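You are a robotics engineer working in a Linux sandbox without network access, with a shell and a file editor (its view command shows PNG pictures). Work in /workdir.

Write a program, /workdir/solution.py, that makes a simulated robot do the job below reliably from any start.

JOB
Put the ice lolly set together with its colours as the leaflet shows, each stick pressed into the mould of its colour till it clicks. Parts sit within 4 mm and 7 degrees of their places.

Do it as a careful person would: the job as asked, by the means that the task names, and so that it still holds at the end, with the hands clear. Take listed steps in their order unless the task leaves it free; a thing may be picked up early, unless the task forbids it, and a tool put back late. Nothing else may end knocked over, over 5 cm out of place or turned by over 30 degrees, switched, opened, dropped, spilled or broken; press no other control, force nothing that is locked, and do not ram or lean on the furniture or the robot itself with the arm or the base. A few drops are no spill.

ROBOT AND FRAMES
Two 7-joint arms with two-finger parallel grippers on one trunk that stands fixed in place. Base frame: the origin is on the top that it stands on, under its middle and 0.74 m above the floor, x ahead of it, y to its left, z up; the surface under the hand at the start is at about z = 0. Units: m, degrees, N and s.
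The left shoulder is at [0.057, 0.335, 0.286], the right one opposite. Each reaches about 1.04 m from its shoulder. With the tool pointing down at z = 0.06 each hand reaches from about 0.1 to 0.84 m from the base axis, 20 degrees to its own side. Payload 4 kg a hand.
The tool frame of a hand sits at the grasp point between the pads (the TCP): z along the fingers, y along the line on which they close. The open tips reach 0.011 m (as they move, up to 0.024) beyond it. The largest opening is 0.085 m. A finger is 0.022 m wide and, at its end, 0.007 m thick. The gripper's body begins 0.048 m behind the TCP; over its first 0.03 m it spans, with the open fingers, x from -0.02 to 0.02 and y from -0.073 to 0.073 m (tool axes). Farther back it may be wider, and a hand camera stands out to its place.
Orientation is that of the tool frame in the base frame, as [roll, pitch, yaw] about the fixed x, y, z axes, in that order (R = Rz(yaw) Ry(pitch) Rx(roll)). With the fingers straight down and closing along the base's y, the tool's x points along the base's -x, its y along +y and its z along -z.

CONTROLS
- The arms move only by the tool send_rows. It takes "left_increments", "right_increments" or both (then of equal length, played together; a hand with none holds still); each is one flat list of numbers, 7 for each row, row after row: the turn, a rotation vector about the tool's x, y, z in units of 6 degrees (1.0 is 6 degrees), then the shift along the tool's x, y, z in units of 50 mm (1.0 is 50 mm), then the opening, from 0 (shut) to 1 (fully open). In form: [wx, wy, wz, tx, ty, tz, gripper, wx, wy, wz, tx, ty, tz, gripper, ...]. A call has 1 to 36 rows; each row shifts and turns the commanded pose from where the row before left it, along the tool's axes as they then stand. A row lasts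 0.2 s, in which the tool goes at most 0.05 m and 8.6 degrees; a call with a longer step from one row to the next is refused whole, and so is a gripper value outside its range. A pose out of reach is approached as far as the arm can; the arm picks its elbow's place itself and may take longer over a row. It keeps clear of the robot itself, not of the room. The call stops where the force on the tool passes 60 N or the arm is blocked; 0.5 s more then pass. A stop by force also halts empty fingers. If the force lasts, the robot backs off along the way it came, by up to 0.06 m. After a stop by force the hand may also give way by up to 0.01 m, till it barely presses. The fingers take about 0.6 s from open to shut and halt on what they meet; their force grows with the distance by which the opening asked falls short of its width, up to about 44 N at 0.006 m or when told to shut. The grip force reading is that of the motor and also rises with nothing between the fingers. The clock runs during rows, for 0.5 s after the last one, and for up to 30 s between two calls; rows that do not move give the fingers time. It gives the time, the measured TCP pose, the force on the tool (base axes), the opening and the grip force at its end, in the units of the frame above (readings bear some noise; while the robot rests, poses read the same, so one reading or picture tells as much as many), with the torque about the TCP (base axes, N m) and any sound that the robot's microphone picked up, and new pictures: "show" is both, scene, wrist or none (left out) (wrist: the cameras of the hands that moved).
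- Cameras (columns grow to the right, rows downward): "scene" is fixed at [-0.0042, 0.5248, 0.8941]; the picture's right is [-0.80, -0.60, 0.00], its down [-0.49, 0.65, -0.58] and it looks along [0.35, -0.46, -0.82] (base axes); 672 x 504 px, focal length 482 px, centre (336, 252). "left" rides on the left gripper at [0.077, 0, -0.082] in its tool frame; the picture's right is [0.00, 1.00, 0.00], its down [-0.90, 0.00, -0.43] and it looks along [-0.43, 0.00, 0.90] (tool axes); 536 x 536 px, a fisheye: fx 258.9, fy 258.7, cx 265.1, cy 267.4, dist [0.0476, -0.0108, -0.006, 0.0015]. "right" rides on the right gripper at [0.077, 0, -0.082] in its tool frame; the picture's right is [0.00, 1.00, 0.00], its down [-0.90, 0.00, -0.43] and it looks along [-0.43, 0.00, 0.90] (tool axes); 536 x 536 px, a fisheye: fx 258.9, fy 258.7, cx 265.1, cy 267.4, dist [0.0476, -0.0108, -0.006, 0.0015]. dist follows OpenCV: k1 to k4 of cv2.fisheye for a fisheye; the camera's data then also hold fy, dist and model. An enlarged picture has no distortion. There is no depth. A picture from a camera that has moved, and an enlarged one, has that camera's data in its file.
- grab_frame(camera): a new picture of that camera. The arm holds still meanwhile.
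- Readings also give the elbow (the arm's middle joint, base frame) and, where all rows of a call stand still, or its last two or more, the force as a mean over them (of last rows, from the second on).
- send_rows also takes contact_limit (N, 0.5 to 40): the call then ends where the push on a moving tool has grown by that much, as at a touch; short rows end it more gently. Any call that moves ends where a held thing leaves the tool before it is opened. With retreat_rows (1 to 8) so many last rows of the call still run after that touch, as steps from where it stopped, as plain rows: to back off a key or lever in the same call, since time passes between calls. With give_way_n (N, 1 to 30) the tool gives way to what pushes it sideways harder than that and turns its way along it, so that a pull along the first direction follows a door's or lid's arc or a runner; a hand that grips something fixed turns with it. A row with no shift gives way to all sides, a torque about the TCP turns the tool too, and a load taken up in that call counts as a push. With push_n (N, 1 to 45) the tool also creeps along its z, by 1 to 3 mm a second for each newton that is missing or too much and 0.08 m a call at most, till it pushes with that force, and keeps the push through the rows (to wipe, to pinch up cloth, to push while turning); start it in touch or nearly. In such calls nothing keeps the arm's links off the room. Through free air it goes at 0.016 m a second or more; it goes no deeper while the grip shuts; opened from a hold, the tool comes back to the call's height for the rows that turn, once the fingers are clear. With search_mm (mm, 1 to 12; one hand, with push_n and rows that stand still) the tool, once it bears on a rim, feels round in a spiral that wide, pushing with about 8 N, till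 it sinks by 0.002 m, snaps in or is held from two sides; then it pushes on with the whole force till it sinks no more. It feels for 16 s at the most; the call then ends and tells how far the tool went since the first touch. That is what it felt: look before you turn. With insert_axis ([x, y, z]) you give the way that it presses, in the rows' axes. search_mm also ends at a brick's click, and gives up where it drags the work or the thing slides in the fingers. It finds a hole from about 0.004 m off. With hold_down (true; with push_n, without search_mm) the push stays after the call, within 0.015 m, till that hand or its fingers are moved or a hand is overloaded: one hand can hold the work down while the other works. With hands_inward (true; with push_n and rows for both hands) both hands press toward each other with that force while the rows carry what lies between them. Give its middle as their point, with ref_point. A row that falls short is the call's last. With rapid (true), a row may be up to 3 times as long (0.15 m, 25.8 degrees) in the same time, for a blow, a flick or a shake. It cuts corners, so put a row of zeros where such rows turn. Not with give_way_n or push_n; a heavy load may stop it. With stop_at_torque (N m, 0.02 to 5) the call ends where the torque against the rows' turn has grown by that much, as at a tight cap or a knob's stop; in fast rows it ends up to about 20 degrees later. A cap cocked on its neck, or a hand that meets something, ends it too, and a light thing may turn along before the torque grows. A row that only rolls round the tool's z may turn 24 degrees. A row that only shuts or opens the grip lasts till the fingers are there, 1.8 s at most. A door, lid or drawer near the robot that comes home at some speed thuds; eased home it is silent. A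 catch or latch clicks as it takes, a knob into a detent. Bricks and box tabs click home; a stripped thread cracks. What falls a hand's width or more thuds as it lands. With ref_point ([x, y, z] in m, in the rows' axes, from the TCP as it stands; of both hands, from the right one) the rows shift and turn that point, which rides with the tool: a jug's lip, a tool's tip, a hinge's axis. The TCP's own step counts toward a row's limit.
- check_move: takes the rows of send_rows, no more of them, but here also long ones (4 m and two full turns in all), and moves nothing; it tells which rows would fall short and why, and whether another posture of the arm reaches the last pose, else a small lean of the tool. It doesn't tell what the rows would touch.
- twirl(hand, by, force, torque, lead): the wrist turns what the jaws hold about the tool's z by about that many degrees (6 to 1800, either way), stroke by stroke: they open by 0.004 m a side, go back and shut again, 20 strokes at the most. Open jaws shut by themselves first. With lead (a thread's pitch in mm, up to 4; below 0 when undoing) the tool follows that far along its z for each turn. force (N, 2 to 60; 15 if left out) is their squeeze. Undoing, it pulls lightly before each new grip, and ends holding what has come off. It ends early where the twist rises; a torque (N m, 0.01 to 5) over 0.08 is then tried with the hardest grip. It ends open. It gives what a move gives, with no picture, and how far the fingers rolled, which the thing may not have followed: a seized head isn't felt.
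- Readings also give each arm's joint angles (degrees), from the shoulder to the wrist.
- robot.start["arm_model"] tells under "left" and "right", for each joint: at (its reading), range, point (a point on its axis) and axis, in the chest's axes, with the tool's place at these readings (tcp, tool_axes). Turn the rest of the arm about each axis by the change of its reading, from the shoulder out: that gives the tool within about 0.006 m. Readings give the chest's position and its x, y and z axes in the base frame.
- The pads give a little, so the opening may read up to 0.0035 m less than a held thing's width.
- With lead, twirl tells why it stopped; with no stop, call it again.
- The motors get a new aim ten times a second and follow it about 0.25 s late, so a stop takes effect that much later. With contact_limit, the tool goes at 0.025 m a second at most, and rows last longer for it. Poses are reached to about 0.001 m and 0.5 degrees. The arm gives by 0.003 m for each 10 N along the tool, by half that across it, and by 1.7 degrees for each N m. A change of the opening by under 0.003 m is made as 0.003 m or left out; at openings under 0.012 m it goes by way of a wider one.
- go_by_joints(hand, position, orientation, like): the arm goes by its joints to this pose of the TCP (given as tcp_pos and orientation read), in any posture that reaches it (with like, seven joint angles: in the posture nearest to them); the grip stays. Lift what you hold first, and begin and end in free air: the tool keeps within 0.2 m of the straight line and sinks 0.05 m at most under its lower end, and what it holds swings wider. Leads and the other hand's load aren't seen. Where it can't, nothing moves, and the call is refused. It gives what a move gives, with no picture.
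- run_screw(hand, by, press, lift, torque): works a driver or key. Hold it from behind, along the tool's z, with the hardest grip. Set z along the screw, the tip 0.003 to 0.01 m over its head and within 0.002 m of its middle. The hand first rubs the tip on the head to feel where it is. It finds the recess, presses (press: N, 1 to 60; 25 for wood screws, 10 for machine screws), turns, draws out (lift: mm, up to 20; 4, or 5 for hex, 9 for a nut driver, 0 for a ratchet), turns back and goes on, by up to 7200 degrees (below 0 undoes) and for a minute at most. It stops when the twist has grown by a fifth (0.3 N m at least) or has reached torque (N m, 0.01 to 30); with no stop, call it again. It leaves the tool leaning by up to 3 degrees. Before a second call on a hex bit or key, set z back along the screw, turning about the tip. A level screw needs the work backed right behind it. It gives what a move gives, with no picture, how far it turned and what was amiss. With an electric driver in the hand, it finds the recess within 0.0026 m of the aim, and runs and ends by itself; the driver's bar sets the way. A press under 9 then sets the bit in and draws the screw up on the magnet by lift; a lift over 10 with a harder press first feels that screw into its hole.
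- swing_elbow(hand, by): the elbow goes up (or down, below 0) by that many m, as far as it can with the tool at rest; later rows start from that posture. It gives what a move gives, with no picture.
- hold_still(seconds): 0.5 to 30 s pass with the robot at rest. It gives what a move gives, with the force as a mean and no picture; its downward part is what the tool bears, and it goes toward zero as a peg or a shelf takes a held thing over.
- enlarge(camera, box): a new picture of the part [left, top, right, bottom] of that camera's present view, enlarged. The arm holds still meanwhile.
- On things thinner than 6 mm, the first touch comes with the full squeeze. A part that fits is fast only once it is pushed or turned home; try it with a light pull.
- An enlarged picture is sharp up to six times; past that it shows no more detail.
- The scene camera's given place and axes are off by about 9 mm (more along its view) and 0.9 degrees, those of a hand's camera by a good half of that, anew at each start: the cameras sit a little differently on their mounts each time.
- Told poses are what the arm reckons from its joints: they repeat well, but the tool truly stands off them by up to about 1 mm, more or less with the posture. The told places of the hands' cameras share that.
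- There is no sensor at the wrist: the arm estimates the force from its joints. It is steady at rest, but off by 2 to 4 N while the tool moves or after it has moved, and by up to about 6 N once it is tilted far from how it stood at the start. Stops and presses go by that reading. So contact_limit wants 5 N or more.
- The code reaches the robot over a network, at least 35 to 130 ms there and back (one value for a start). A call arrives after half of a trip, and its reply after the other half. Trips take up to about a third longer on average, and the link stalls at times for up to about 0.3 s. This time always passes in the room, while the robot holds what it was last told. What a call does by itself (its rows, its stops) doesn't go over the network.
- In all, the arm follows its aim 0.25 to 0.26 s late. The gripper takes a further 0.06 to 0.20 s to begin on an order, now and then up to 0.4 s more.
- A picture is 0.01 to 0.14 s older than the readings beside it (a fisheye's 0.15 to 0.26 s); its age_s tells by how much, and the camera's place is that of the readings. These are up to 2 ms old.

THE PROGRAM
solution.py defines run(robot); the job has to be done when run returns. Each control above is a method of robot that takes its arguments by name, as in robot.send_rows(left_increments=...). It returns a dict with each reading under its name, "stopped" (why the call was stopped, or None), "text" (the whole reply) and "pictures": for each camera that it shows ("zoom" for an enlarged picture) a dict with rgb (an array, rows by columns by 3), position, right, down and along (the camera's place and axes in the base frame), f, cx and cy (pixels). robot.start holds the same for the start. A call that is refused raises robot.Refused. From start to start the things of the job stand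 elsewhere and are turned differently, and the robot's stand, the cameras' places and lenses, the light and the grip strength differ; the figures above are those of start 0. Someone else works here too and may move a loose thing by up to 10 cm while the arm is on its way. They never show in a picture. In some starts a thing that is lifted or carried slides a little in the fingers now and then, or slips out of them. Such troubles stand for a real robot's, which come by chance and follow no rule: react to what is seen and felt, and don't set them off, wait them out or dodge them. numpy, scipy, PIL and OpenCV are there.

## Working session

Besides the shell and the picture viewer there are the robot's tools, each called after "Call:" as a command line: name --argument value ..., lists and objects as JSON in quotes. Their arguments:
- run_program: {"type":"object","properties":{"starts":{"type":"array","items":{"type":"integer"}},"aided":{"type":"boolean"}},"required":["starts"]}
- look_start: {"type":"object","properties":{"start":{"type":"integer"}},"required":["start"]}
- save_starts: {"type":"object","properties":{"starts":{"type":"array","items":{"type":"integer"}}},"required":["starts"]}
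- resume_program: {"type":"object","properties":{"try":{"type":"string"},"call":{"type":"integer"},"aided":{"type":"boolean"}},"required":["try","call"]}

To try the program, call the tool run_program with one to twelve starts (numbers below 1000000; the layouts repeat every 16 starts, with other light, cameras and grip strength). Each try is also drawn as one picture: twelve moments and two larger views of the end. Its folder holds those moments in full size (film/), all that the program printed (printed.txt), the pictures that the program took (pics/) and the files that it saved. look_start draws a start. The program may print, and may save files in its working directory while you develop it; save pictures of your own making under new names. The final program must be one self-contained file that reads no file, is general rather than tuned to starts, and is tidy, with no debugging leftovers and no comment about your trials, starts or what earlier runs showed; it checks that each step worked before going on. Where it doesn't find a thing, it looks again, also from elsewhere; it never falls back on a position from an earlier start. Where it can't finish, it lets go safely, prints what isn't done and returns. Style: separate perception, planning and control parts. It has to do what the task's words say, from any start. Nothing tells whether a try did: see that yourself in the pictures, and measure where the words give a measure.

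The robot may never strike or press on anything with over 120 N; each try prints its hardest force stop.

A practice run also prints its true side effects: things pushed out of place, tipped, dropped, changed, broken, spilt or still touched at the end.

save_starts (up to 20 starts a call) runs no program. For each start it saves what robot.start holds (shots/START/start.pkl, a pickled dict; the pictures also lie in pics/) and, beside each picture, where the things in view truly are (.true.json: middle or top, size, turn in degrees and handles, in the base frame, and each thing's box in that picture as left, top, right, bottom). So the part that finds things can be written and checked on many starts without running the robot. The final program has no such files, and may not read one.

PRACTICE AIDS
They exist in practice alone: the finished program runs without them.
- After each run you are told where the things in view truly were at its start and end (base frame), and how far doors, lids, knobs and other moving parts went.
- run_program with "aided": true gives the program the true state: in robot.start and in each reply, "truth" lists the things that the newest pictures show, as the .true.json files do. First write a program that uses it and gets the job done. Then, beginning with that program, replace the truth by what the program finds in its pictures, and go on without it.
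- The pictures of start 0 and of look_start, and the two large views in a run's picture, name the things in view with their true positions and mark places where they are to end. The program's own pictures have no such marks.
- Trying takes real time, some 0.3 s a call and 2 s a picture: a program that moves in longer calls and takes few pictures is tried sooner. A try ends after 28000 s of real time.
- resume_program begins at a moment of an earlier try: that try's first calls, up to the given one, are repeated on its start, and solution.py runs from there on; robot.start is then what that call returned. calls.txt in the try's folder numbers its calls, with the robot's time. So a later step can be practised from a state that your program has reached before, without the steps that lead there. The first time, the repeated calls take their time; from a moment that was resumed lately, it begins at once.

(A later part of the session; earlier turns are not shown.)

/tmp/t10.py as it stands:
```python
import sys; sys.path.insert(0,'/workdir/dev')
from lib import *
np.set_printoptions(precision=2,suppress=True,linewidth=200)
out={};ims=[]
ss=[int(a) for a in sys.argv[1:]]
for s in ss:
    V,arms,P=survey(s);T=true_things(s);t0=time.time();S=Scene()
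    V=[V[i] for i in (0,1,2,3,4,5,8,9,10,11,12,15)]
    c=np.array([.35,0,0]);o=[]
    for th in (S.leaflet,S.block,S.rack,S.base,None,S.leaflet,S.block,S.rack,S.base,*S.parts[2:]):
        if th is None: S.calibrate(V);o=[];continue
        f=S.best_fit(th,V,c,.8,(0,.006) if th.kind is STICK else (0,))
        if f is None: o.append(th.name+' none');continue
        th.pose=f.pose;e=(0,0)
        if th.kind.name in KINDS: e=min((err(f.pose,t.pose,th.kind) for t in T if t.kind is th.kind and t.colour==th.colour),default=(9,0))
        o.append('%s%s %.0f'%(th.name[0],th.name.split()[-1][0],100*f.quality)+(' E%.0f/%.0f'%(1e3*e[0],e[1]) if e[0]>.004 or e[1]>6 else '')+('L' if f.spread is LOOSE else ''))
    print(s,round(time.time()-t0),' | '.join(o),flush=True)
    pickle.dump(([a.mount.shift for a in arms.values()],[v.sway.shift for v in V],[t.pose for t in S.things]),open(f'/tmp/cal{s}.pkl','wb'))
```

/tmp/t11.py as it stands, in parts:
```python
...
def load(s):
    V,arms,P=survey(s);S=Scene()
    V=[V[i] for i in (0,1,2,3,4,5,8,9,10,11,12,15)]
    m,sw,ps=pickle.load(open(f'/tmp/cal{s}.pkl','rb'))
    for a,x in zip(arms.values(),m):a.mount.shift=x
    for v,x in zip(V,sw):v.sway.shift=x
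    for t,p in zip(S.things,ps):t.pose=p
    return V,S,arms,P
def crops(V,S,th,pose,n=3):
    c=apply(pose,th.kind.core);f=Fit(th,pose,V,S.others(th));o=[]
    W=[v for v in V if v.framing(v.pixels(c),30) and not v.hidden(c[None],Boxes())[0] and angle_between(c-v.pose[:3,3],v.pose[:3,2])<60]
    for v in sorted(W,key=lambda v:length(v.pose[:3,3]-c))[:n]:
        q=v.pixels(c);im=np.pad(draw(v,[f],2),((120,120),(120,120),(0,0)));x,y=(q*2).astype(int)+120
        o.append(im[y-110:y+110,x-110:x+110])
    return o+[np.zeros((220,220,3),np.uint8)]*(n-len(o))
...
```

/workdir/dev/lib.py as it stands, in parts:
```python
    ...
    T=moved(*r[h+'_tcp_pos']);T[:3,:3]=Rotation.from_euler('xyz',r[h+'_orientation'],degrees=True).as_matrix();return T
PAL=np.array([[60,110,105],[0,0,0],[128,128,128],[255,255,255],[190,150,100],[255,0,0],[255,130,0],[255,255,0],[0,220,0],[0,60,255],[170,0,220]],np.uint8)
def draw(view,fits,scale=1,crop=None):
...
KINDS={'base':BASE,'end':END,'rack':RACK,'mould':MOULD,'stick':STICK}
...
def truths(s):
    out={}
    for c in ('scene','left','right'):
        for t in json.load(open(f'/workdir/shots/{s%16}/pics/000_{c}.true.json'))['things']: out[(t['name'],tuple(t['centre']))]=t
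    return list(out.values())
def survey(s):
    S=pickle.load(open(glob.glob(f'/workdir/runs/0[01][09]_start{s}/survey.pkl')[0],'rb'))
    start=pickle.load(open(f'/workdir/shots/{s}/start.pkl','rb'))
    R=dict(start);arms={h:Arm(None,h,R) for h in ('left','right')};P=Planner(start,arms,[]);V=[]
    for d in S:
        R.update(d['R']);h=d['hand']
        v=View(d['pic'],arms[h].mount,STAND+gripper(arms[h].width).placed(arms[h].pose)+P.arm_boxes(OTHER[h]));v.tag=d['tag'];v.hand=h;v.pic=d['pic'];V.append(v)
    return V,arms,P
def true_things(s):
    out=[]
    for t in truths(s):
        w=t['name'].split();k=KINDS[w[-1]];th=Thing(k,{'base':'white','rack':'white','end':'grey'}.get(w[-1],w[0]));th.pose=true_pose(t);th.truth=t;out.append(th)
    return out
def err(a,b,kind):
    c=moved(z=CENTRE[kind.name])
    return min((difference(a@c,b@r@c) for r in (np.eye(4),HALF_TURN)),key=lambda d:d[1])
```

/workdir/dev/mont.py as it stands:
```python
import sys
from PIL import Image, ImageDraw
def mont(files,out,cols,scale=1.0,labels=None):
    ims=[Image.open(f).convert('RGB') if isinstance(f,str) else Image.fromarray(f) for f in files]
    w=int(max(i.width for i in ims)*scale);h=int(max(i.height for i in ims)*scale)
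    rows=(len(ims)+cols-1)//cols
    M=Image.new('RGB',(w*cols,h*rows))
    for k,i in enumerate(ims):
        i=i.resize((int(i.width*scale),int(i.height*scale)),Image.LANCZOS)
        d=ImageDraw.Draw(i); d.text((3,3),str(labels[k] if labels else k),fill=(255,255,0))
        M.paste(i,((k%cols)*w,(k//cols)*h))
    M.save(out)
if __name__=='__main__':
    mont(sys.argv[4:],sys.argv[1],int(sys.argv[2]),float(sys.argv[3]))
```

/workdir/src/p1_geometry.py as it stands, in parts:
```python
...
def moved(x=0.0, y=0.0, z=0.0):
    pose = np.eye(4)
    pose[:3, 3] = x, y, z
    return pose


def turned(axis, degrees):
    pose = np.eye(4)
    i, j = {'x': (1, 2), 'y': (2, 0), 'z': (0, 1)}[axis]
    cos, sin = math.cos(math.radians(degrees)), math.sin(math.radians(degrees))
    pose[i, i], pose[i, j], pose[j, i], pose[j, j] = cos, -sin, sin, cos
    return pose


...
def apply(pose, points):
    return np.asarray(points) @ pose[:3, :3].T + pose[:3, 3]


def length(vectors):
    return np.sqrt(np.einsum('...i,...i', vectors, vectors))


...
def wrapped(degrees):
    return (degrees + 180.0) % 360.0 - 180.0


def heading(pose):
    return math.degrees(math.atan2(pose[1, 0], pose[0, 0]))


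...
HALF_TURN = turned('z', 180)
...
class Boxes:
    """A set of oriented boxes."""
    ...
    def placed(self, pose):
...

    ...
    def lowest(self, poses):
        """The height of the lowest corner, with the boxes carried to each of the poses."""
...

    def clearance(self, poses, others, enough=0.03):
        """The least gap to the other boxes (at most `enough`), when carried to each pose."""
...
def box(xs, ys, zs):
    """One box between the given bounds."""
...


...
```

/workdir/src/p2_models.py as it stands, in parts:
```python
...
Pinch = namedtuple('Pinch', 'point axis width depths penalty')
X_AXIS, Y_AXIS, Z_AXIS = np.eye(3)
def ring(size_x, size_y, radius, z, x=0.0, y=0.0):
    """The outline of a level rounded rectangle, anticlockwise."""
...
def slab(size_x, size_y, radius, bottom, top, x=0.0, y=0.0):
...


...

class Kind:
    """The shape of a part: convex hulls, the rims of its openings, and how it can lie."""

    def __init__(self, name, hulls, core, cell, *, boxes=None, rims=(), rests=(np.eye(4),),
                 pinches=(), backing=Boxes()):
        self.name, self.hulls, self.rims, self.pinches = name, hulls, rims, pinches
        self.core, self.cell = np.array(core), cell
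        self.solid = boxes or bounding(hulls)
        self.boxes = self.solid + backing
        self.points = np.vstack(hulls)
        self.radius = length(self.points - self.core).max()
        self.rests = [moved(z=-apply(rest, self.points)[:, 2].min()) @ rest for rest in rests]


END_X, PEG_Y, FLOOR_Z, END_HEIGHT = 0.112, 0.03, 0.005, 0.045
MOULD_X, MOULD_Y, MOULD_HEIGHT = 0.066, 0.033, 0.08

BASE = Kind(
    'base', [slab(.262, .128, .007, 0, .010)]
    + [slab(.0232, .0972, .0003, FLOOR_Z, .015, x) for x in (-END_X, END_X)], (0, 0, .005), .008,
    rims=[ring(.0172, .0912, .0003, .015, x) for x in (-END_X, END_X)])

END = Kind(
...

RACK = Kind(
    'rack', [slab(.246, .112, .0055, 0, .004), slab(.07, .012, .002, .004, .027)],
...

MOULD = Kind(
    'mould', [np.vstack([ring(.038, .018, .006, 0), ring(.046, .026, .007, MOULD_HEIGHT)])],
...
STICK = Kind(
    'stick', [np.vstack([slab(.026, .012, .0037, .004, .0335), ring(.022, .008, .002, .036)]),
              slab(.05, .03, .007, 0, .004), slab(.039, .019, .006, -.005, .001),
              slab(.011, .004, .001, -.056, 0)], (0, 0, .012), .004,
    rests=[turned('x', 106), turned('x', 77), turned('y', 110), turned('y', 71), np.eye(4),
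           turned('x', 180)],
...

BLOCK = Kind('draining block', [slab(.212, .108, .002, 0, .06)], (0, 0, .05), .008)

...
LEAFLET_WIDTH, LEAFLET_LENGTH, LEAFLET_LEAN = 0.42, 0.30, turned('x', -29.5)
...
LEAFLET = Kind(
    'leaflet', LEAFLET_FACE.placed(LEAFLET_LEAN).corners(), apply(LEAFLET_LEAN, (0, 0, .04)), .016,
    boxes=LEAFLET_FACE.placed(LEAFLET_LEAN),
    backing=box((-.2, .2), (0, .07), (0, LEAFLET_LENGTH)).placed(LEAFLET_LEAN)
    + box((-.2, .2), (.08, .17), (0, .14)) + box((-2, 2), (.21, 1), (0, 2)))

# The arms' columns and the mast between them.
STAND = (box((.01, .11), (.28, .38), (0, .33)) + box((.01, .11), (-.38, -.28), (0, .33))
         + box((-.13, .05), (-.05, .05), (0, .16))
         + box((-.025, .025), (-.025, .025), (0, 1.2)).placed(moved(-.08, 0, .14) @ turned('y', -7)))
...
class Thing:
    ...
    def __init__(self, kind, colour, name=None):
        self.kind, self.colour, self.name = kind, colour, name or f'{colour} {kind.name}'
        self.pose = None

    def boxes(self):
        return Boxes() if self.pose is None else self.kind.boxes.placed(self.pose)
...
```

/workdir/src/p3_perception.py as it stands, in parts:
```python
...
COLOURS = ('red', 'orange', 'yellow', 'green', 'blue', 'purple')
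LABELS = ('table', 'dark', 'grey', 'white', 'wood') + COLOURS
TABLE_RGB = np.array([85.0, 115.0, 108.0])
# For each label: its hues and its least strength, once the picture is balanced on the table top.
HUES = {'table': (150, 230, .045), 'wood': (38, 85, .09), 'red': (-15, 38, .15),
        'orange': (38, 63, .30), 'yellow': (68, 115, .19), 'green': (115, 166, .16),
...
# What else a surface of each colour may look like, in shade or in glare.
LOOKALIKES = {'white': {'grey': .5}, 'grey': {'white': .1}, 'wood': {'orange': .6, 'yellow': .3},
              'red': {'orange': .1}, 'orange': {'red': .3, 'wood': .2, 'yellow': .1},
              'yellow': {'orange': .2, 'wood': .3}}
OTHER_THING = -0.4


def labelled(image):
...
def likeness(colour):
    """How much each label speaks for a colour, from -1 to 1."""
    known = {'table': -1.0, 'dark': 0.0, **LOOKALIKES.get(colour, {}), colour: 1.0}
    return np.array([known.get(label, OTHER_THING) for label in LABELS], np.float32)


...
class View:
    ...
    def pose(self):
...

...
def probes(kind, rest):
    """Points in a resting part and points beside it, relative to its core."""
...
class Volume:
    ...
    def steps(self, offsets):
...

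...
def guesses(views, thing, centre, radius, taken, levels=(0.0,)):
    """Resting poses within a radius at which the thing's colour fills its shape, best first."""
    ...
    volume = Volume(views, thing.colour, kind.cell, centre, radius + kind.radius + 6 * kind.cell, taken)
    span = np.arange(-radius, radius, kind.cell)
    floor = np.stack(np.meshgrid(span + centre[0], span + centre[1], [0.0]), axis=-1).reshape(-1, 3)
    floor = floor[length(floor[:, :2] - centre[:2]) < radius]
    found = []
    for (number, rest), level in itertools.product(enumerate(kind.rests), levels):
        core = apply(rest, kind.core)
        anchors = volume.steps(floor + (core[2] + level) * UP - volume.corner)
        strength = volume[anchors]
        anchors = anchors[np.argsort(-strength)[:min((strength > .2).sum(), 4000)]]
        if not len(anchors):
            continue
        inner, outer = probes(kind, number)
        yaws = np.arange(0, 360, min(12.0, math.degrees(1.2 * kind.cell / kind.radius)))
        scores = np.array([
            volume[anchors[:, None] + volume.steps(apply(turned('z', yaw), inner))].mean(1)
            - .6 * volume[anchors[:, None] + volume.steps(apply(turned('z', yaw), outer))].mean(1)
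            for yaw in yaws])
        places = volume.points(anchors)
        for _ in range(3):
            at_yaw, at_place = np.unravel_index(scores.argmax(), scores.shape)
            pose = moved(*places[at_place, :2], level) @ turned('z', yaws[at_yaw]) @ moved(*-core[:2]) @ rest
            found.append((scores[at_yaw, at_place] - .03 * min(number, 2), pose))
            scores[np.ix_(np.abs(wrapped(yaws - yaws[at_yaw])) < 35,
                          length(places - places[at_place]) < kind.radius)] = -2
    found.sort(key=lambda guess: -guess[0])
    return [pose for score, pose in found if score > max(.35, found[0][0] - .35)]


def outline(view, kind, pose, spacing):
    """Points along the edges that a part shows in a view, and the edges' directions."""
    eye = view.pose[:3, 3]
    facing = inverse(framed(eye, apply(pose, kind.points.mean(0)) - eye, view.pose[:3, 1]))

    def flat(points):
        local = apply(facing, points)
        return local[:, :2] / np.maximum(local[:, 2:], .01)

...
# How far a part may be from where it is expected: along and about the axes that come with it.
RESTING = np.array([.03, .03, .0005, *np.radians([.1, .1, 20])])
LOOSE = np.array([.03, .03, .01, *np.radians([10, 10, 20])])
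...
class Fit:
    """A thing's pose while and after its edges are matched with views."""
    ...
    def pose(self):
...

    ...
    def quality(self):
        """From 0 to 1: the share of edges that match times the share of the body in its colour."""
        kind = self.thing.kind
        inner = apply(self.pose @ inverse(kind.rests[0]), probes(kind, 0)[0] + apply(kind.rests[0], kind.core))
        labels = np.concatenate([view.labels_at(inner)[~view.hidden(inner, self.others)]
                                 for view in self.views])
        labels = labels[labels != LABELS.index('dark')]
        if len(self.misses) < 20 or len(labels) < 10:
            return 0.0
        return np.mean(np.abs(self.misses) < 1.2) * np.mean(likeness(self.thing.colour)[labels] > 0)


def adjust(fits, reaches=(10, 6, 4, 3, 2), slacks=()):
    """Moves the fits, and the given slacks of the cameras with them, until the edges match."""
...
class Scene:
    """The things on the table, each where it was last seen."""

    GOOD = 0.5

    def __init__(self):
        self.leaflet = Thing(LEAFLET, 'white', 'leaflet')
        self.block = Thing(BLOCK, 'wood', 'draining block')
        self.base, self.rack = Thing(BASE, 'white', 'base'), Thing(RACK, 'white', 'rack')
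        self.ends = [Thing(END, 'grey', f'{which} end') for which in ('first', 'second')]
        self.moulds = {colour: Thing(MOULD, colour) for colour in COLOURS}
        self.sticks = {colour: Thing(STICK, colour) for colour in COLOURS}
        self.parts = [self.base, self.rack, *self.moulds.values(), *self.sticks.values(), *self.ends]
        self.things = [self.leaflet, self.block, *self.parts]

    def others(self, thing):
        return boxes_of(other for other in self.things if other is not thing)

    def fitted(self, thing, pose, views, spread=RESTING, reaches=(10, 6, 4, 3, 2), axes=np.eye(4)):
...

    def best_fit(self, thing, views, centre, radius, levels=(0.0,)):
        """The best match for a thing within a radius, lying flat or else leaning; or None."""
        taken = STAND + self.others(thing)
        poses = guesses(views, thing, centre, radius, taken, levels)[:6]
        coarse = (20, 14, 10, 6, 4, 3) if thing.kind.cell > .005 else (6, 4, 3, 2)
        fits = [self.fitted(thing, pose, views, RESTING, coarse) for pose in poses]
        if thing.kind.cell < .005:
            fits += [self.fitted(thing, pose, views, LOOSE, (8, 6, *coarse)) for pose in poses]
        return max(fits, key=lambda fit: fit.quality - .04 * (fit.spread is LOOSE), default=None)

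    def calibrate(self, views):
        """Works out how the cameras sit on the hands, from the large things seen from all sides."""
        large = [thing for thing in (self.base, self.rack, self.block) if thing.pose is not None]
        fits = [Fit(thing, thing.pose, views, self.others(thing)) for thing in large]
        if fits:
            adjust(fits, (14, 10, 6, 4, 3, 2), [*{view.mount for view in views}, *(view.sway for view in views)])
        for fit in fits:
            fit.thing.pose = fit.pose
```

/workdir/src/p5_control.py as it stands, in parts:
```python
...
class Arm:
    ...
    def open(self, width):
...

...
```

View /workdir/view/a.png

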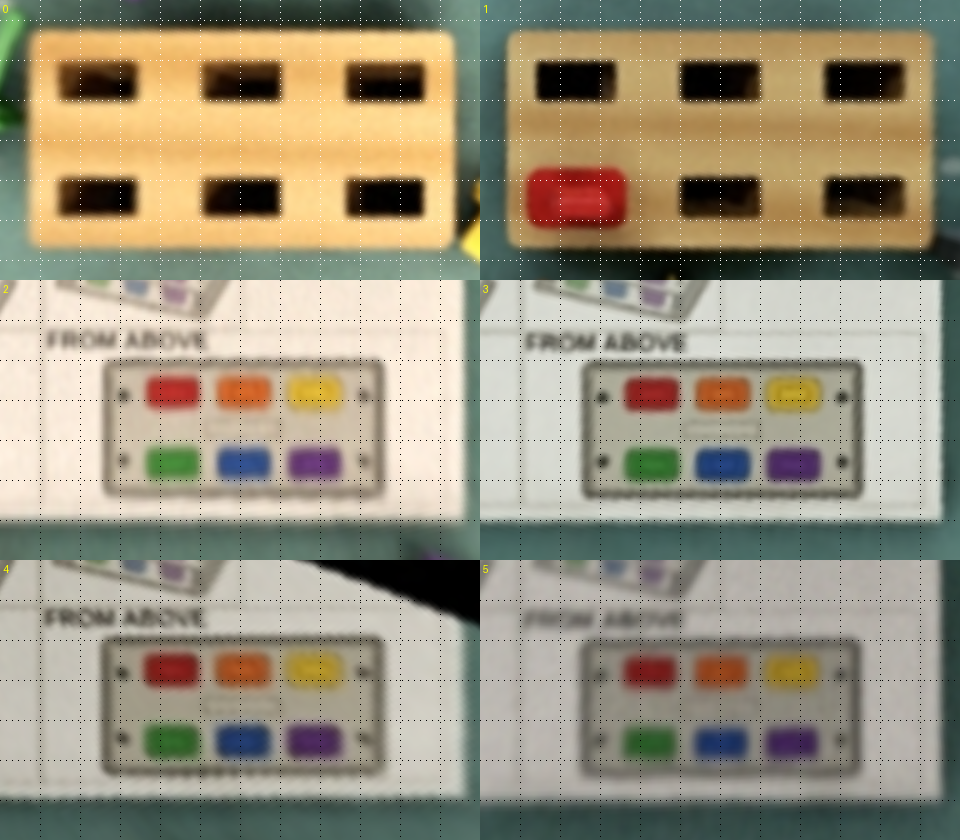

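```bash
cd /workdir; python - <<'E'
p='src/p2_models.py';s=open(p).read()
s=s.replace('''class Kind:
    """The shape''','''def grating(size_x, size_y, top, hole_x, hole_y, pitch_x, pitch_y):
    """The boxes of a plate with two rows of three holes, and the rims of those holes."""
    xs, ys = (-pitch_x, 0, pitch_x), (-pitch_y, pitch_y)

    def bars(size, hole, middles):
        return np.reshape([-size / 2, *np.add.outer(middles, (-hole / 2, hole / 2)).ravel(), size / 2], (-1, 2))

    boxes = ([box(bar, (-size_y / 2, size_y / 2), (0, top)) for bar in bars(size_x, hole_x, xs)]
             + [box((-size_x / 2, size_x / 2), bar, (0, top)) for bar in bars(size_y, hole_y, ys)])
    return sum(boxes, Boxes()), [ring(hole_x, hole_y, .003, top, x, y) for x in xs for y in ys]


class Kind:
    """The shape''')
a=s.index("RACK = Kind(");b=s.index("MOULD = Kind(")
s=s[:a]+'''RACK_PLATE, RACK_WINDOWS = grating(.246, .112, .004, .045, .025, MOULD_X, MOULD_Y)
RACK = Kind(
    'rack', [slab(.246, .112, .0055, 0, .004), slab(.07, .012, .002, .004, .027)], (0, 0, .004), .006,
    boxes=RACK_PLATE + box((-.035, .035), (-.006, .006), (0, .027)), rims=RACK_WINDOWS,
    pinches=[Pinch((0, 0, .018), Y_AXIS, .012, [.010], 0)])

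'''+s[b:]
s=s.replace("""BLOCK = Kind('draining block', [slab(.212, .108, .002, 0, .06)], (0, 0, .05), .008)""",
"""BLOCK_BODY, BLOCK_HOLES = grating(.212, .108, .06, .04, .02, .072, .029)
BLOCK = Kind('draining block', [slab(.212, .108, .002, 0, .06)], (0, 0, .05), .008,
             boxes=BLOCK_BODY, rims=BLOCK_HOLES)""")
s=s.replace("""
# The arms' columns""","""# The middles of the six colour patches in its picture from above: back row first, from the left.
KEY_PATCHES = apply(LEAFLET_LEAN, [(x, 0, up) for up in (.0635, .028) for x in (.066, .1015, .137)])

# The arms' columns""")
open(p,'w').write(s)
p='src/p3_perception.py';s=open(p).read()
s=s.replace("LABELS = ('table', 'dark', 'grey', 'white', 'wood') + COLOURS","LABELS = ('table', 'dull', 'dark', 'grey', 'white', 'wood') + COLOURS")
s=s.replace("HUES = {'table': (150, 230, .045), 'wood'","HUES = {'dull': (150, 230, .04), 'table': (150, 230, .07), 'wood'")
s=s.replace("'grey': {'white': .1},","'grey': {'white': .1, 'dull': .4},")
s=s.replace("known = {'table': -1.0, 'dark'","known = {'table': -1.0, 'dull': -1.0, 'dark'")
s=s.replace("RESTING = np.array([.03, .03, .0005, *np.radians([.1, .1, 20])])","RESTING = np.array([.03, .03, .001, *np.radians([.2, .2, 20])])")
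s=s.replace("return [pose for score, pose in found if score > max(.35, found[0][0] - .35)]","return [(score, pose) for score, pose in found if score > max(.3, found[0][0] - .4)]")
open(p,'w').write(s)
p='dev/lib.py';s=open(p).read()
s=s.replace("PAL=np.array([[60,110,105],","PAL=np.array([[60,110,105],[0,200,200],")
open(p,'w').write(s)
E
cat > /tmp/t14.py <<'E'
import sys;sys.path.insert(0,'/tmp')
from t11 import *
ims=[]
for s,name in ((1,'second end'),(5,'green mould'),(6,'first end'),(11,'second end'),(12,'second end'),(13,'red stick')):
    V,S,arms,P=load(s);th=[t for t in S.things if t.name==name][0]
    T=[t for t in true_things(s) if t.kind is th.kind and t.colour==th.colour]
    t0=time.time()
    G=guesses(V,th,np.array([.35,0,0]),.8,STAND+S.others(th),(0,.006) if th.kind is STICK else (0,))
    print(s,name,round(time.time()-t0,1))
    for sc,p in G[:7]:
        f=S.fitted(th,p,V,RESTING,(6,4,3,2));e=min(err(f.pose,t.pose,th.kind) for t in T)
        print('   %.2f q%.2f n%d e%.0f/%.0f clear %.0f'%(sc,f.quality,len(f.misses),e[0]*1e3,e[1],1e3*th.kind.solid.clearance(f.pose[None],S.others(th))[0]),f.pose[:3,3])
    if s in (1,5,12): ims+=[PAL[V[8].labels]]
mont(ims,'view/a.png',3,1)
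E
python /tmp/t14.py
```

```text
1 second end 2.5
   0.92 q0.45 n359 e504/100 clear 30 [ 0.302 -0.353  0.008]
   0.90 q0.38 n291 e552/97 clear 30 [ 0.299 -0.402  0.007]
   0.76 q0.36 n304 e548/101 clear 30 [ 0.257 -0.41   0.007]
   0.76 q0.00 n8 e672/57 clear 30 [ 0.003 -0.36  -0.   ]
   0.75 q0.89 n356 e3/0 clear 30 [ 0.317  0.374 -0.002]
   0.74 q0.45 n277 e511/49 clear 30 [ 0.266 -0.36  -0.   ]
   0.68 q0.00 n0 e675/101 clear 30 [ 0.002 -0.334  0.045]
5 green mould 1.1
   0.89 q0.50 n150 e42/88 clear 30 [0.464 0.578 0.009]
   0.85 q0.39 n229 e38/87 clear 30 [0.474 0.651 0.009]
   0.77 q0.78 n193 e2/1 clear 30 [ 0.466  0.589 -0.001]
   0.77 q0.44 n189 e11/63 clear 30 [0.469 0.578 0.   ]
   0.76 q0.50 n171 e16/82 clear 30 [ 0.477  0.598 -0.   ]
   0.76 q0.43 n137 e9/180 clear 30 [0.474 0.591 0.08 ]
   0.71 q0.43 n195 e29/109 clear 30 [0.493 0.643 0.019]
6 first end 2.5
   0.99 q0.87 n342 e4/0 clear 30 [ 0.142 -0.028 -0.003]
   0.95 q0.86 n342 e3/0 clear 30 [ 0.142 -0.028 -0.003]
   0.81 q0.67 n51 e806/55 clear -8 [ 0.738  0.516 -0.   ]
   0.75 q0.72 n40 e798/105 clear -6 [0.697 0.514 0.045]
   0.72 q0.00 n0 e399/95 clear 30 [0.002 0.374 0.045]
   0.70 q0.70 n44 e789/105 clear -5 [0.742 0.518 0.045]
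   0.68 q0.55 n110 e677/106 clear 30 [ 0.902 -0.048  0.008]
11 second end 2.5
   0.86 q0.56 n87 e794/4 clear -5 [ 0.812 -0.536  0.   ]
   0.84 q0.63 n79 e849/3 clear -4 [ 0.812 -0.598  0.   ]
   0.83 q0.57 n263 e641/116 clear 30 [ 0.242 -0.501  0.007]
   0.82 q0.53 n286 e624/114 clear 30 [ 0.339 -0.502  0.009]
   0.82 q0.71 n118 e847/117 clear 30 [ 0.707 -0.673  0.008]
   0.80 q0.56 n88 e737/11 clear -2 [ 0.806 -0.472  0.   ]
   0.72 q0.60 n62 e836/90 clear -2 [ 0.81  -0.556  0.045]
12 second end 2.9
   0.85 q0.53 n470 e23/90 clear 2 [0.111 0.098 0.008]
   0.85 q0.75 n28 e357/25 clear -9 [-0.063  0.516 -0.   ]
   0.79 q0.92 n409 e3/1 clear 28 [ 0.147  0.095 -0.002]
   0.78 q0.00 n22 e405/24 clear -16 [-0.125  0.523 -0.   ]
   0.77 q0.00 n0 e194/107 clear 30 [0.002 0.37  0.045]
   0.76 q0.51 n135 e772/120 clear 30 [ 0.904 -0.052  0.008]
   0.74 q0.69 n39 e340/93 clear -8 [-0.064  0.515  0.045]
13 red stick 2.6
   0.94 q0.98 n202 e2/1 clear -0 [ 0.498 -0.277  0.06 ]
   0.92 q0.98 n202 e2/1 clear -0 [ 0.498 -0.277  0.06 ]
   0.90 q0.97 n202 e2/1 clear -0 [ 0.498 -0.277  0.06 ]
   0.76 q0.96 n200 e4/0 clear -3 [ 0.499 -0.277  0.058]
   0.73 q0.97 n200 e4/0 clear -3 [ 0.499 -0.277  0.058]
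   0.63 q0.49 n174 e12/21 clear -10 [ 0.503 -0.287  0.056]
   0.60 q0.63 n59 e6/180 clear -13 [ 0.501 -0.271  0.042]
```

View /workdir/view/a.png

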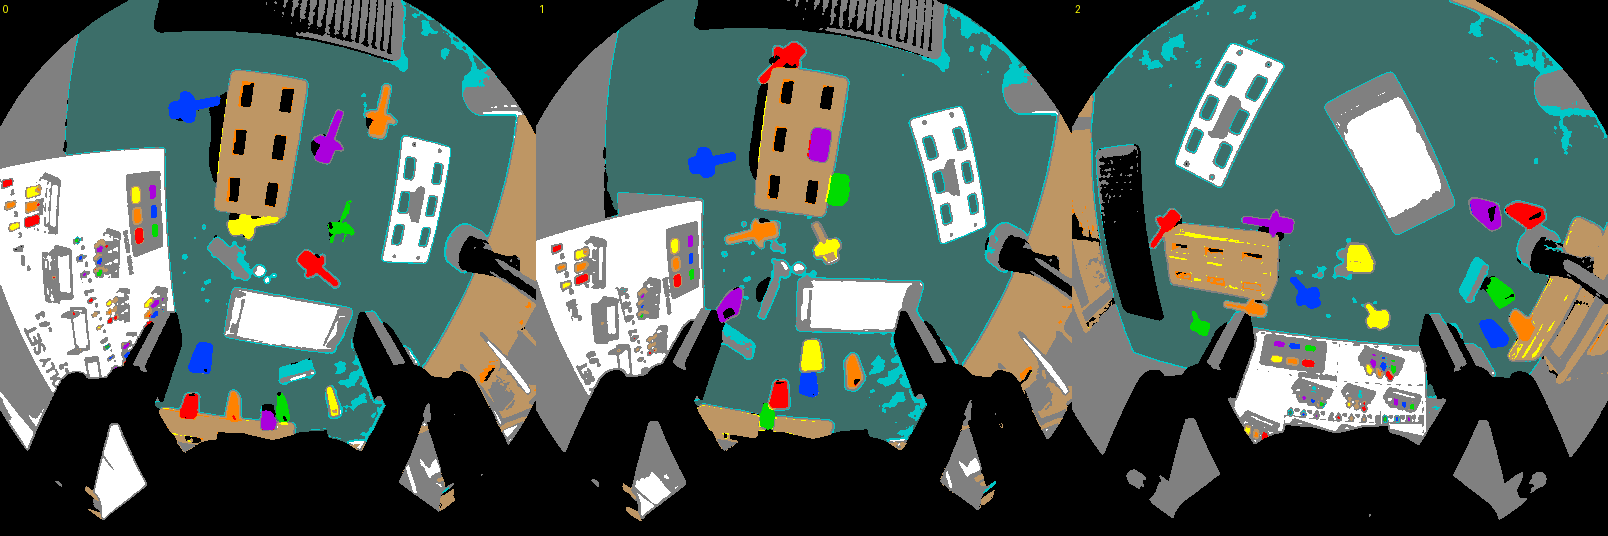

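```bash
cd /workdir; python - <<'E'
p='src/p3_perception.py';s=open(p).read()
a=s.index("        yaws = np.arange(0, 360, min(");b=s.index("def outline(")
s=s[:a]+'''        period = 180 if kind is not LEAFLET and abs(rest[2, 2]) > .99 else 360
        yaws = np.arange(0, period, min(12.0, math.degrees(1.2 * kind.cell / kind.radius)))
        inside, around = (volume[anchors[:, None] + np.array(
            [volume.steps(apply(turned('z', yaw), points)) for yaw in yaws])[:, None]].mean(-1)
            for points in probes(kind, number))
        scores, places = inside - around, volume.points(anchors)
        for _ in range(3):
            at_yaw, at_place = np.unravel_index(scores.argmax(), scores.shape)
            pose = moved(*places[at_place, :2], level) @ turned('z', yaws[at_yaw]) @ moved(*-core[:2]) @ rest
            found.append((scores[at_yaw, at_place] - .15 * (number > 0), pose))
            scores[np.ix_(np.abs(wrapped((yaws - yaws[at_yaw]) * 360 / period)) < 35 * 360 / period,
                          length(places - places[at_place]) < kind.radius)] = -2
    found.sort(key=lambda guess: -guess[0])
    return [pose for score, pose in found if score > max(.45, found[0][0] - .5)]


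'''+s[b:]
s=s.replace("""        inner, outer = probes(kind, number)
""","")
s=s.replace("min((strength > .2).sum(), 4000)","min((strength > .2).sum(), 2500)")
s=s.replace("""        anchors = anchors[np.argsort(-strength)[:min((strength > .2).sum(), 2500)]]
""","""        anchors = anchors[strength > .15]
""")
s=s.replace("""        strength = volume[anchors]
        anchors = anchors[strength > .15]
""","""        anchors = anchors[volume[anchors] > .15]
        beside = volume[anchors[:, None] + volume.steps(ring(1, 1, .5, 0) * 2 * kind.radius)].mean(1)
        anchors = anchors[np.argsort(beside - volume[anchors])[:1500]]
""")
s=s.replace("""        if len(self.misses) < 20 or len(labels) < 10:
            return 0.0
        return np.mean(np.abs(self.misses) < 1.2) * np.mean(likeness(self.thing.colour)[labels] > 0)
""","""        if len(labels) < 10:
            return 0.0
        return (np.sum(np.abs(self.misses) < 1.2) / (len(self.misses) + 20)
                * np.mean(likeness(self.thing.colour)[labels] > 0))
""")
a=s.index("    def best_fit(");b=s.index("    def calibrate(")
s=s[:a]+'''    def plausible(self, fit):
        """Whether a fitted part is neither sunk into the table nor into anything else."""
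        solid, poses = fit.thing.kind.solid, fit.pose[None]
        return solid.lowest(poses)[0] > -.006 and solid.clearance(poses, fit.others)[0] > -.005

    def best_fit(self, thing, views, centre, radius):
        """The best match for a thing within a radius, lying flat or else leaning; or None."""
        levels = (0.0, .006) if thing.kind is STICK else (0.0,)
        small = thing.kind.cell < .005
        reaches = (6, 4, 3, 2) if small else (20, 14, 10, 6, 4, 3)
        fits = []
        for pose in guesses(views, thing, centre, radius, STAND + self.others(thing), levels)[:8]:
            fits.append(self.fitted(thing, pose, views, RESTING, reaches))
            if small and .3 < fits[-1].quality < .8:
                fits.append(self.fitted(thing, fits[-1].pose, views, LOOSE, (8, 6, *reaches)))
            fits = list(filter(self.plausible, fits))
            if any(fit.quality > .8 for fit in fits):
                break
        return max(fits, key=lambda fit: fit.quality - .06 * (fit.spread is LOOSE), default=None)

'''+s[b:]
open(p,'w').write(s)
E
sed -i 's/,.8,(0,.006) if th.kind is STICK else (0,))/,.8)/' /tmp/t10.py
export OMP_NUM_THREADS=1 OPENBLAS_NUM_THREADS=1; timeout 550 python /tmp/t10.py 0 1 2 3 4 5 6 7 > /tmp/o1 & timeout 550 python /tmp/t10.py 8 9 10 11 12 13 14 15 > /tmp/o2; wait; cat /tmp/o1 /tmp/o2
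```

```text
0 42 ll 94 | db 98 | rr 96 | bb 93 | rm 71 | om 77 | ym 74 | gm 76 E4/0 | bm 81 | pm 71 | rs 88 | os 88 | ys 70 | gs 80 | bs 79 | ps 89 | fe 87 | se 88
1 37 ll 92 | db 97 | rr 99 | bb 86 | rm 84 | om 89 | ym 78 | gm 75 | bm 86 | pm 80 | rs 90 | os 86 | ys 92 | gs 85 | bs 88 | ps 83 | fe 85 | se 84
2 31 ll 90 | db 84 | rr 97 | bb 92 | rm 85 | om 83 | ym 87 | gm 83 | bm 93 | pm 82 | rs 89 | os 86 | ys 88 | gs 80 | bs 81 | ps 92 | fe 86 | se 88
3 50 ll 61 | db 57 | rr 57 E4/1 | bb 63 E5/0 | rm 45 | om 57 | ym 56 | gm 50 E4/9 | bm 54 | pm 44 E6/2 | rs 55 | os 50 | ys 45 E5/0 | gs 52 | bs 48 E7/29 | ps 47 E7/2 | fe 66L | se 59 E624/39L
4 38 ll 93 | db 87 | rr 97 | bb 90 | rm 79 | om 84 | ym 85 | gm 79 | bm 82 | pm 76 | rs 86 | os 78 | ys 51 E25/144L | gs 88 | bs 89 | ps 74 | fe 90 | se 87
5 34 ll 91 | db 82 | rr 98 | bb 85 | rm 75 | om 77 | ym 88 | gm 72 | bm 72 | pm 81 | rs 81 | os 89 | ys 91 | gs 84L | bs 92 | ps 92 | fe 84 | se 87
6 38 ll 94 | db 97 | rr 97 | bb 84 E5/0 | rm 80 | om 89 E4/1 | ym 90 | gm 75 | bm 79 | pm 74 | rs 84 | os 86 | ys 44 E20/87 | gs 85 | bs 79 | ps 12 E29/53 | fe 80 E4/1 | se 79
7 34 ll 89 | db 98 | rr 98 | bb 84 | rm 75 E4/1 | om 86 | ym 86 | gm 79L | bm 77 | pm 76 | rs 80 | os 92 | ys 91 | gs 80 | bs 83 | ps 75 | fe 83 | se 86
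8 37 ll 91 | db 97 | rr 96 | bb 83 | rm 84 | om 88 | ym 84 | gm 82 | bm 86 | pm 77 | rs 80L | os 83 E5/0 | ys 89 | gs 87 | bs 80 E4/1 | ps 72 | fe 86 | se 88
9 40 ll 91 | db 98 | rr 96 | bb 90 | rm 79 | om 79 | ym 89 | gm 75 | bm 76 | pm 83 E4/2L | rs 87 | os 91 | ys 92 | gs 86 | bs 84 | ps 70 | fe 88 | se 84
10 41 ll 92 | db 97 | rr 98 | bb 85 | rm 73 | om 76 | ym 78 | gm 79 | bm 76 | pm 72 | rs 82 | os 88 | ys 91 | gs 86 | bs 89 | ps 86 | fe 84 | se 75
11 36 ll 93 | db 98 | rr 97 | bb 82 | rm 78 E5/2L | om 83 | ym 82 E4/1 | gm 80 E6/1L | bm 79 | pm 80 | rs 91 | os 88 | ys 92 | gs 88 E5/1 | bs 81 | ps 76 | fe 87 | se 70 E798/13L
12 39 ll 94 | db 96 | rr 97 | bb 86 | rm 77 | om 73 E7/5L | ym 85 | gm 86L | bm 84 | pm 77 | rs 65 E4/2L | os 87 | ys 93 | gs 75 | bs 88 | ps 83 | fe 84 | se 86
13 42 ll 94 | db 88 | rr 98 | bb 86 | rm 75 | om 83 | ym 77 | gm 47 E31/91 | bm 71 | pm 66 | rs 90 | os 88 | ys 86 | gs 83 | bs 76 | ps 76 | fe 85 | se 71
14 35 ll 90 | db 98 | rr 98 | bb 86 | rm 84 | om 77 | ym 87 | gm 79 | bm 82 | pm 78 | rs 88 | os 91 | ys 94 | gs 82 | bs 76 | ps 85 | fe 84 | se 79 E5/0
15 30 ll 90 | db 86 | rr 98 | bb 86 | rm 76 | om 76 | ym 87 | gm 77 | bm 84 | pm 75 | rs 83 | os 87 | ys 87 | gs 92 | bs 82 | ps 86 | fe 85 | se 85
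```

```bash
cd /workdir; cat > /tmp/t14.py <<'E'
import sys;sys.path.insert(0,'/tmp')
from t11 import *
ims=[]
for s,name in ((4,'yellow stick'),(6,'yellow stick'),(11,'second end'),(13,'green mould')):
    V,S,arms,P=load(s);th=[t for t in S.things if t.name==name][0]
    T=[t for t in true_things(s) if t.kind is th.kind and t.colour==th.colour]
    t=max(T,key=lambda t:min([length(t.pose[:3,3]-o.pose[:3,3]) for o in S.things if o.kind is th.kind and o.colour==th.colour and o is not th]+[9]))
    G=guesses(V,th,np.array([.35,0,0]),.8,STAND+S.others(th),(0,.006) if th.kind is STICK else (0,))
    f=S.fitted(th,t.pose,V,LOOSE,(6,4,3,2))
    print(s,name,t.truth['centre'],t.truth['tilt'],f.quality,S.plausible(f),th.kind.solid.clearance(f.pose[None],S.others(th))[0],th.kind.solid.lowest(f.pose[None]))
    for p in G[:5]:
        f=S.fitted(th,p,V,RESTING,(6,4,3,2));e=min(err(f.pose,t.pose,th.kind) for t in T)
        print('   q%.2f n%d e%.0f/%.0f clear %.0f'%(f.quality,len(f.misses),e[0]*1e3,e[1],1e3*th.kind.solid.clearance(f.pose[None],S.others(th))[0]),f.pose[:3,3])
    ims+=crops(V,S,th,th.pose)+crops(V,S,th,t.pose)
mont(ims,'view/a.png',6,1)
V,arms,P=survey(3);S=Scene();V=[V[i] for i in (0,1,2,3,4,5,8,9,10,11,12,15)]
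for th in (S.leaflet,S.block,S.rack,S.base):
    f=S.best_fit(th,V,np.array([.35,0,0]),.8);th.pose=f.pose;print(th.name,f.pose[:3,3],heading(f.pose),f.quality)
print([(t['name'],t['centre'],t['yaw']) for t in truths(3) if t['name'] in('base','rack')])
E
python /tmp/t14.py
```

```text
4 yellow stick [0.817, 0.146, 0.018] 106 0.8034310983244093 True 0.00235243022199242 [0.]
   q0.45 n69 e25/148 clear -6 [0.803 0.15  0.021]
   q0.38 n61 e22/148 clear -4 [0.806 0.152 0.016]
   q0.40 n118 e29/72 clear 1 [0.838 0.131 0.022]
   q0.24 n90 e46/112 clear -1 [0.787 0.174 0.022]
   q0.37 n110 e42/73 clear -4 [0.85  0.123 0.015]
6 yellow stick [0.34, 0.009, 0.023] 106 0.9043321299638989 False -0.006613260619416175 [-0.]
   q0.90 n541 e4/1 clear -5 [0.35  0.01  0.017]
   q0.89 n537 e5/1 clear -6 [0.35  0.01  0.016]
   q0.43 n530 e5/29 clear -0 [0.349 0.01  0.021]
   q0.39 n512 e19/71 clear -2 [0.348 0.001 0.02 ]
   q0.44 n504 e20/87 clear -1 [0.351 0.017 0.021]
11 second end [0.342, 0.362, 0.028] 0 0.8302579915259878 True 0.03 [-0.006]
   q0.44 n327 e24/90 clear 30 [0.358 0.398 0.007]
   q0.55 n64 e646/4 clear -11 [ 0.812 -0.355  0.   ]
   q0.52 n92 e802/6 clear -1 [ 0.811 -0.545  0.   ]
   q0.44 n326 e31/90 clear 30 [0.338 0.357 0.007]
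   q0.42 n94 e754/5 clear -4 [ 0.81  -0.489 -0.   ]
13 green mould [0.581, 0.499, 0.04] 0 0.7450212181507633 True 0.03 [-0.002]
   q0.43 n161 e45/96 clear 30 [0.579 0.494 0.009]
   q0.37 n228 e41/99 clear 30 [0.615 0.559 0.009]
   q0.46 n242 e8/63 clear 30 [ 0.573  0.497 -0.001]
   q0.47 n216 e31/91 clear 30 [0.625 0.546 0.019]
   q0.76 n245 e2/2 clear 30 [ 0.581  0.5   -0.001]
leaflet [ 0.65   0.05  -0.001] -89.42903375582142 0.5831269897417758
draining block [ 0.553  0.604 -0.   ] -177.64598080095288 0.3393550228310502Traceback (most recent call last):
  File "/tmp/t14.py", line 18, in <module>
    f=S.best_fit(th,V,np.array([.35,0,0]),.8);th.pose=f.pose;print(th.name,f.pose[:3,3],heading(f.pose),f.quality)
                                                      ^^^^^^
AttributeError: 'NoneType' object has no attribute 'pose'
```

View /workdir/view/a.png

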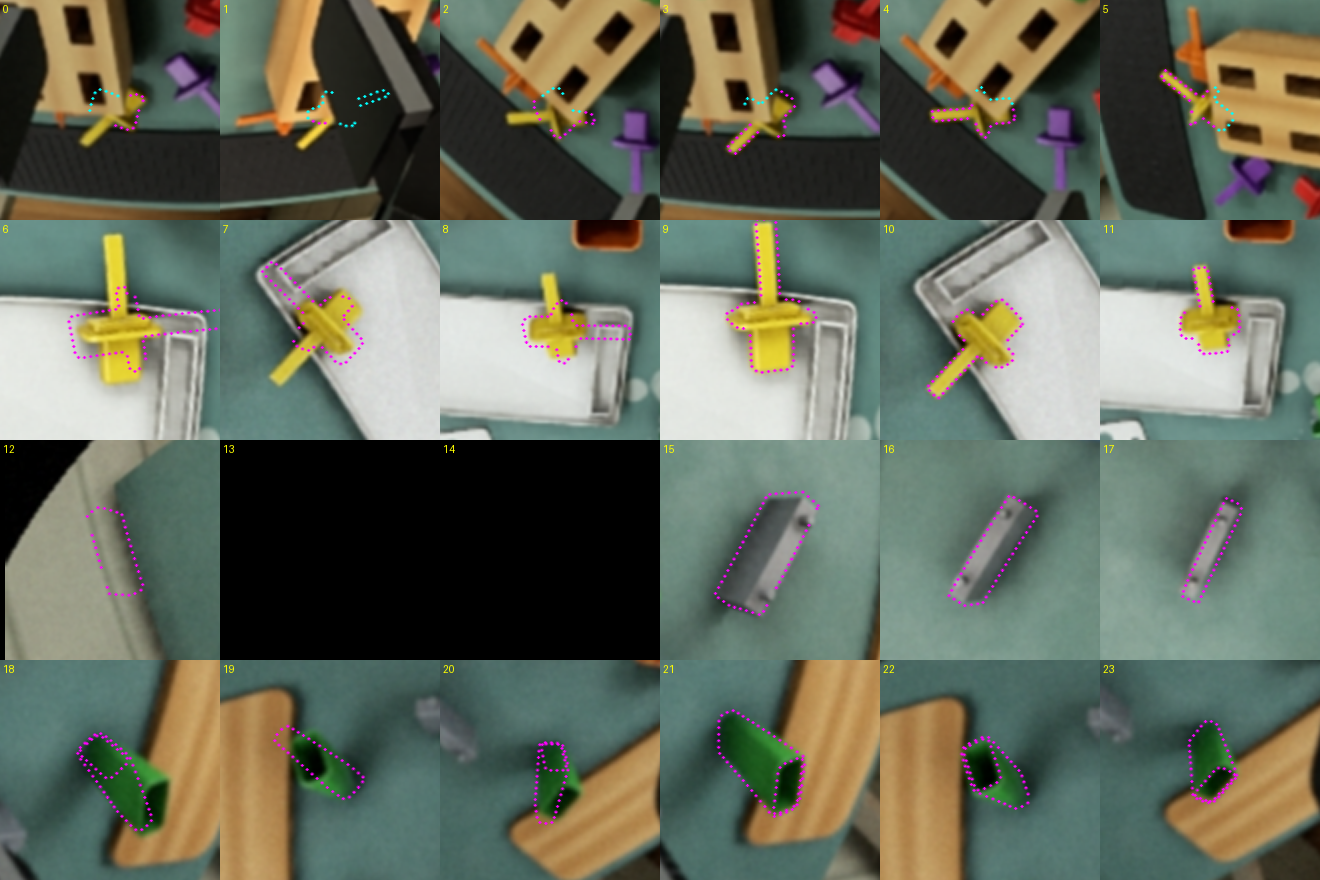

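```bash
cd /workdir; python - <<'E'
p='src/p2_models.py';s=open(p).read()
s=s.replace("""    rims=[ring(.0172, .0912, .0003, .015, x) for x in (-END_X, END_X)])
""","""    boxes=box((-.131, .131), (-.064, .064), (0, FLOOR_Z)) + BASE_HALF + BASE_HALF.placed(HALF_TURN),
    rims=[ring(.0172, .0912, .0003, .015, x) for x in (-END_X, END_X)])
""")
s=s.replace("""BASE = Kind(""","""BASE_HALF = (box((-.131, .131), (.061, .064), (0, .01)) + box((.128, .131), (-.064, .064), (0, .01))
             + box((END_X - .0116, END_X + .0116), (-.0486, .0486), (0, .015)))
BASE = Kind(""")
open(p,'w').write(s)
p='src/p3_perception.py';s=open(p).read()
s=s.replace("""        anchors = anchors[np.argsort(beside - volume[anchors])[:1500]]
""","""        chosen = np.argsort(beside - volume[anchors])[:1500]
        anchors, beside = anchors[chosen], beside[chosen]
""")
s=s.replace("scores, places = inside - around, volume.points(anchors)","scores, places = inside - .7 * around - .5 * beside, volume.points(anchors)")
s=s.replace("- .15 * (number > 0), pose))","- .2 * (number > 0 and kind is not STICK), pose))")
s=s.replace("return solid.lowest(poses)[0] > -.006 and solid.clearance(poses, fit.others)[0] > -.005","return min(solid.lowest(poses)[0], solid.clearance(poses, fit.others)[0]) > -.7 * max(.01, 2 * fit.thing.kind.cell)")
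a=s.index("    def calibrate(")
s=s[:a]+'''    def find(self, thing, views, centre, radius, least=GOOD):
        """Searches within a radius for a thing and notes where it is; says whether it was found."""
        fit = self.best_fit(thing, views, centre, radius)
        if fit is None or fit.quality < least:
            return False
        thing.pose, thing.certainty = fit.pose, fit.quality
        return True

    def calibrate(self, views):
        """Works out how the cameras sit on the hands, from the large things seen from all sides."""
        fits = [Fit(thing, thing.pose, views, self.others(thing))
                for thing in self.landmarks if thing.pose is not None]
        if fits:
            adjust(fits, (14, 10, 6, 4, 3, 2), [*{view.mount for view in views}, *(view.sway for view in views)])
        for fit in fits:
            fit.thing.pose, fit.thing.certainty = (fit.pose, fit.quality) if fit.quality > self.GOOD else (None, 0)

    def take_stock(self, views):
        """Finds in the views whatever has not been found for certain."""
        for thing in self.landmarks * 2:
            if thing.certainty < self.SURE and self.find(thing, views, TABLE_MIDDLE, TABLE_RADIUS, .25):
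                self.calibrate(views)
        for thing in self.things:
            if thing.certainty < self.SURE and thing not in self.landmarks:
                self.find(thing, views, TABLE_MIDDLE, TABLE_RADIUS, .3)
'''
s=s.replace("    GOOD = 0.5\n","    GOOD, SURE = 0.5, 0.65\n")
s=s.replace("""        self.things = [self.leaflet, self.block, *self.parts]
""","""        self.things = [self.leaflet, self.block, *self.parts]
        self.landmarks = [self.leaflet, self.rack, self.block, self.base]
""")
s=s.replace("""OTHER_THING = -0.4
""","""OTHER_THING = -0.4
TABLE_MIDDLE, TABLE_RADIUS = np.array([.4, 0, 0]), 0.8
""")
open(p,'w').write(s)
p='src/p2_models.py';s=open(p).read()
s=s.replace("""        self.pose = None

    def boxes""","""        self.pose, self.certainty = None, 0.0

    def boxes""")
open(p,'w').write(s)
E
cat > /tmp/t10.py <<'E'
import sys; sys.path.insert(0,'/workdir/dev')
from lib import *
np.set_printoptions(precision=2,suppress=True,linewidth=200)
ss=[int(a) for a in sys.argv[1:]]
for s in ss:
    V,arms,P=survey(s);T=true_things(s);t0=time.time();S=Scene()
    V=[V[i] for i in (0,1,2,3,4,5,8,9,10,11,12,15)]
    o=[];S.take_stock(V)
    for th in S.things:
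        if th.pose is None: o.append(th.name+' none');continue
        e=(0,0)
        if th.kind.name in KINDS: e=min((err(th.pose,t.pose,th.kind) for t in T if t.kind is th.kind and t.colour==th.colour),default=(9,0))
        bad=e[0]>.005 or e[1]>6
        if bad or th.certainty<.7: o.append('%s %.0f'%(th.name,100*th.certainty)+(' E%.0f/%.0f'%(1e3*e[0],e[1]) if bad else ''))
    print(s,round(time.time()-t0),' | '.join(o),flush=True)
    pickle.dump(([a.mount.shift for a in arms.values()],[v.sway.shift for v in V],[t.pose for t in S.things]),open(f'/tmp/cal{s}.pkl','wb'))
E
export OMP_NUM_THREADS=1 OPENBLAS_NUM_THREADS=1; timeout 550 python /tmp/t10.py 0 1 2 3 4 5 6 7 > /tmp/o1 & timeout 550 python /tmp/t10.py 8 9 10 11 12 13 14 15 > /tmp/o2; wait; cat /tmp/o1 /tmp/o2
```

```text
0 34 yellow mould 83 E6/2
1 31 
2 50 base 95 E9/1 | rack none | red mould 48 E1/180 | orange mould 67 E7/1 | yellow mould 66 E2/177 | green mould 61 E7/4 | blue mould 64 E6/177 | purple mould 68 E7/2 | red stick 74 E6/0 | orange stick 76 E6/0 | yellow stick 82 E6/0 | green stick 74 E6/2 | blue stick 63 E5/0 | purple stick 92 E10/1 | first end 78 E7/0 | second end 68 E6/1
3 42 red mould 67 | green mould 70 | purple mould 61
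4 38 orange stick none | yellow stick 54 E25/145 | purple stick 70
5 38 orange mould 80 E6/1 | green mould 42 E39/88 | blue mould 77 E6/2 | green stick 84 E7/0
6 35 purple stick none
7 46 base 88 E5/1 | rack 98 E7/1 | red mould 71 E6/1 | orange mould 79 E6/1 | yellow mould 82 E6/1 | green mould 79 E7/3 | blue mould 73 E6/0 | purple mould 69 E6/1 | red stick 80 E6/0 | orange stick 92 E5/0 | yellow stick 92 E6/1 | purple stick 68 E5/0 | first end 83 E6/0 | second end 83 E5/0
8 31 purple stick 70
9 33 
10 34 red mould 82 E7/2
11 39 green mould 80 E6/1
12 39 orange mould 85 E448/90 | yellow mould 33 E162/102 | red stick none | yellow stick none
13 46 green mould 44 E36/93 | blue mould 74 E7/1 | second end 69
14 38 
15 38 
```

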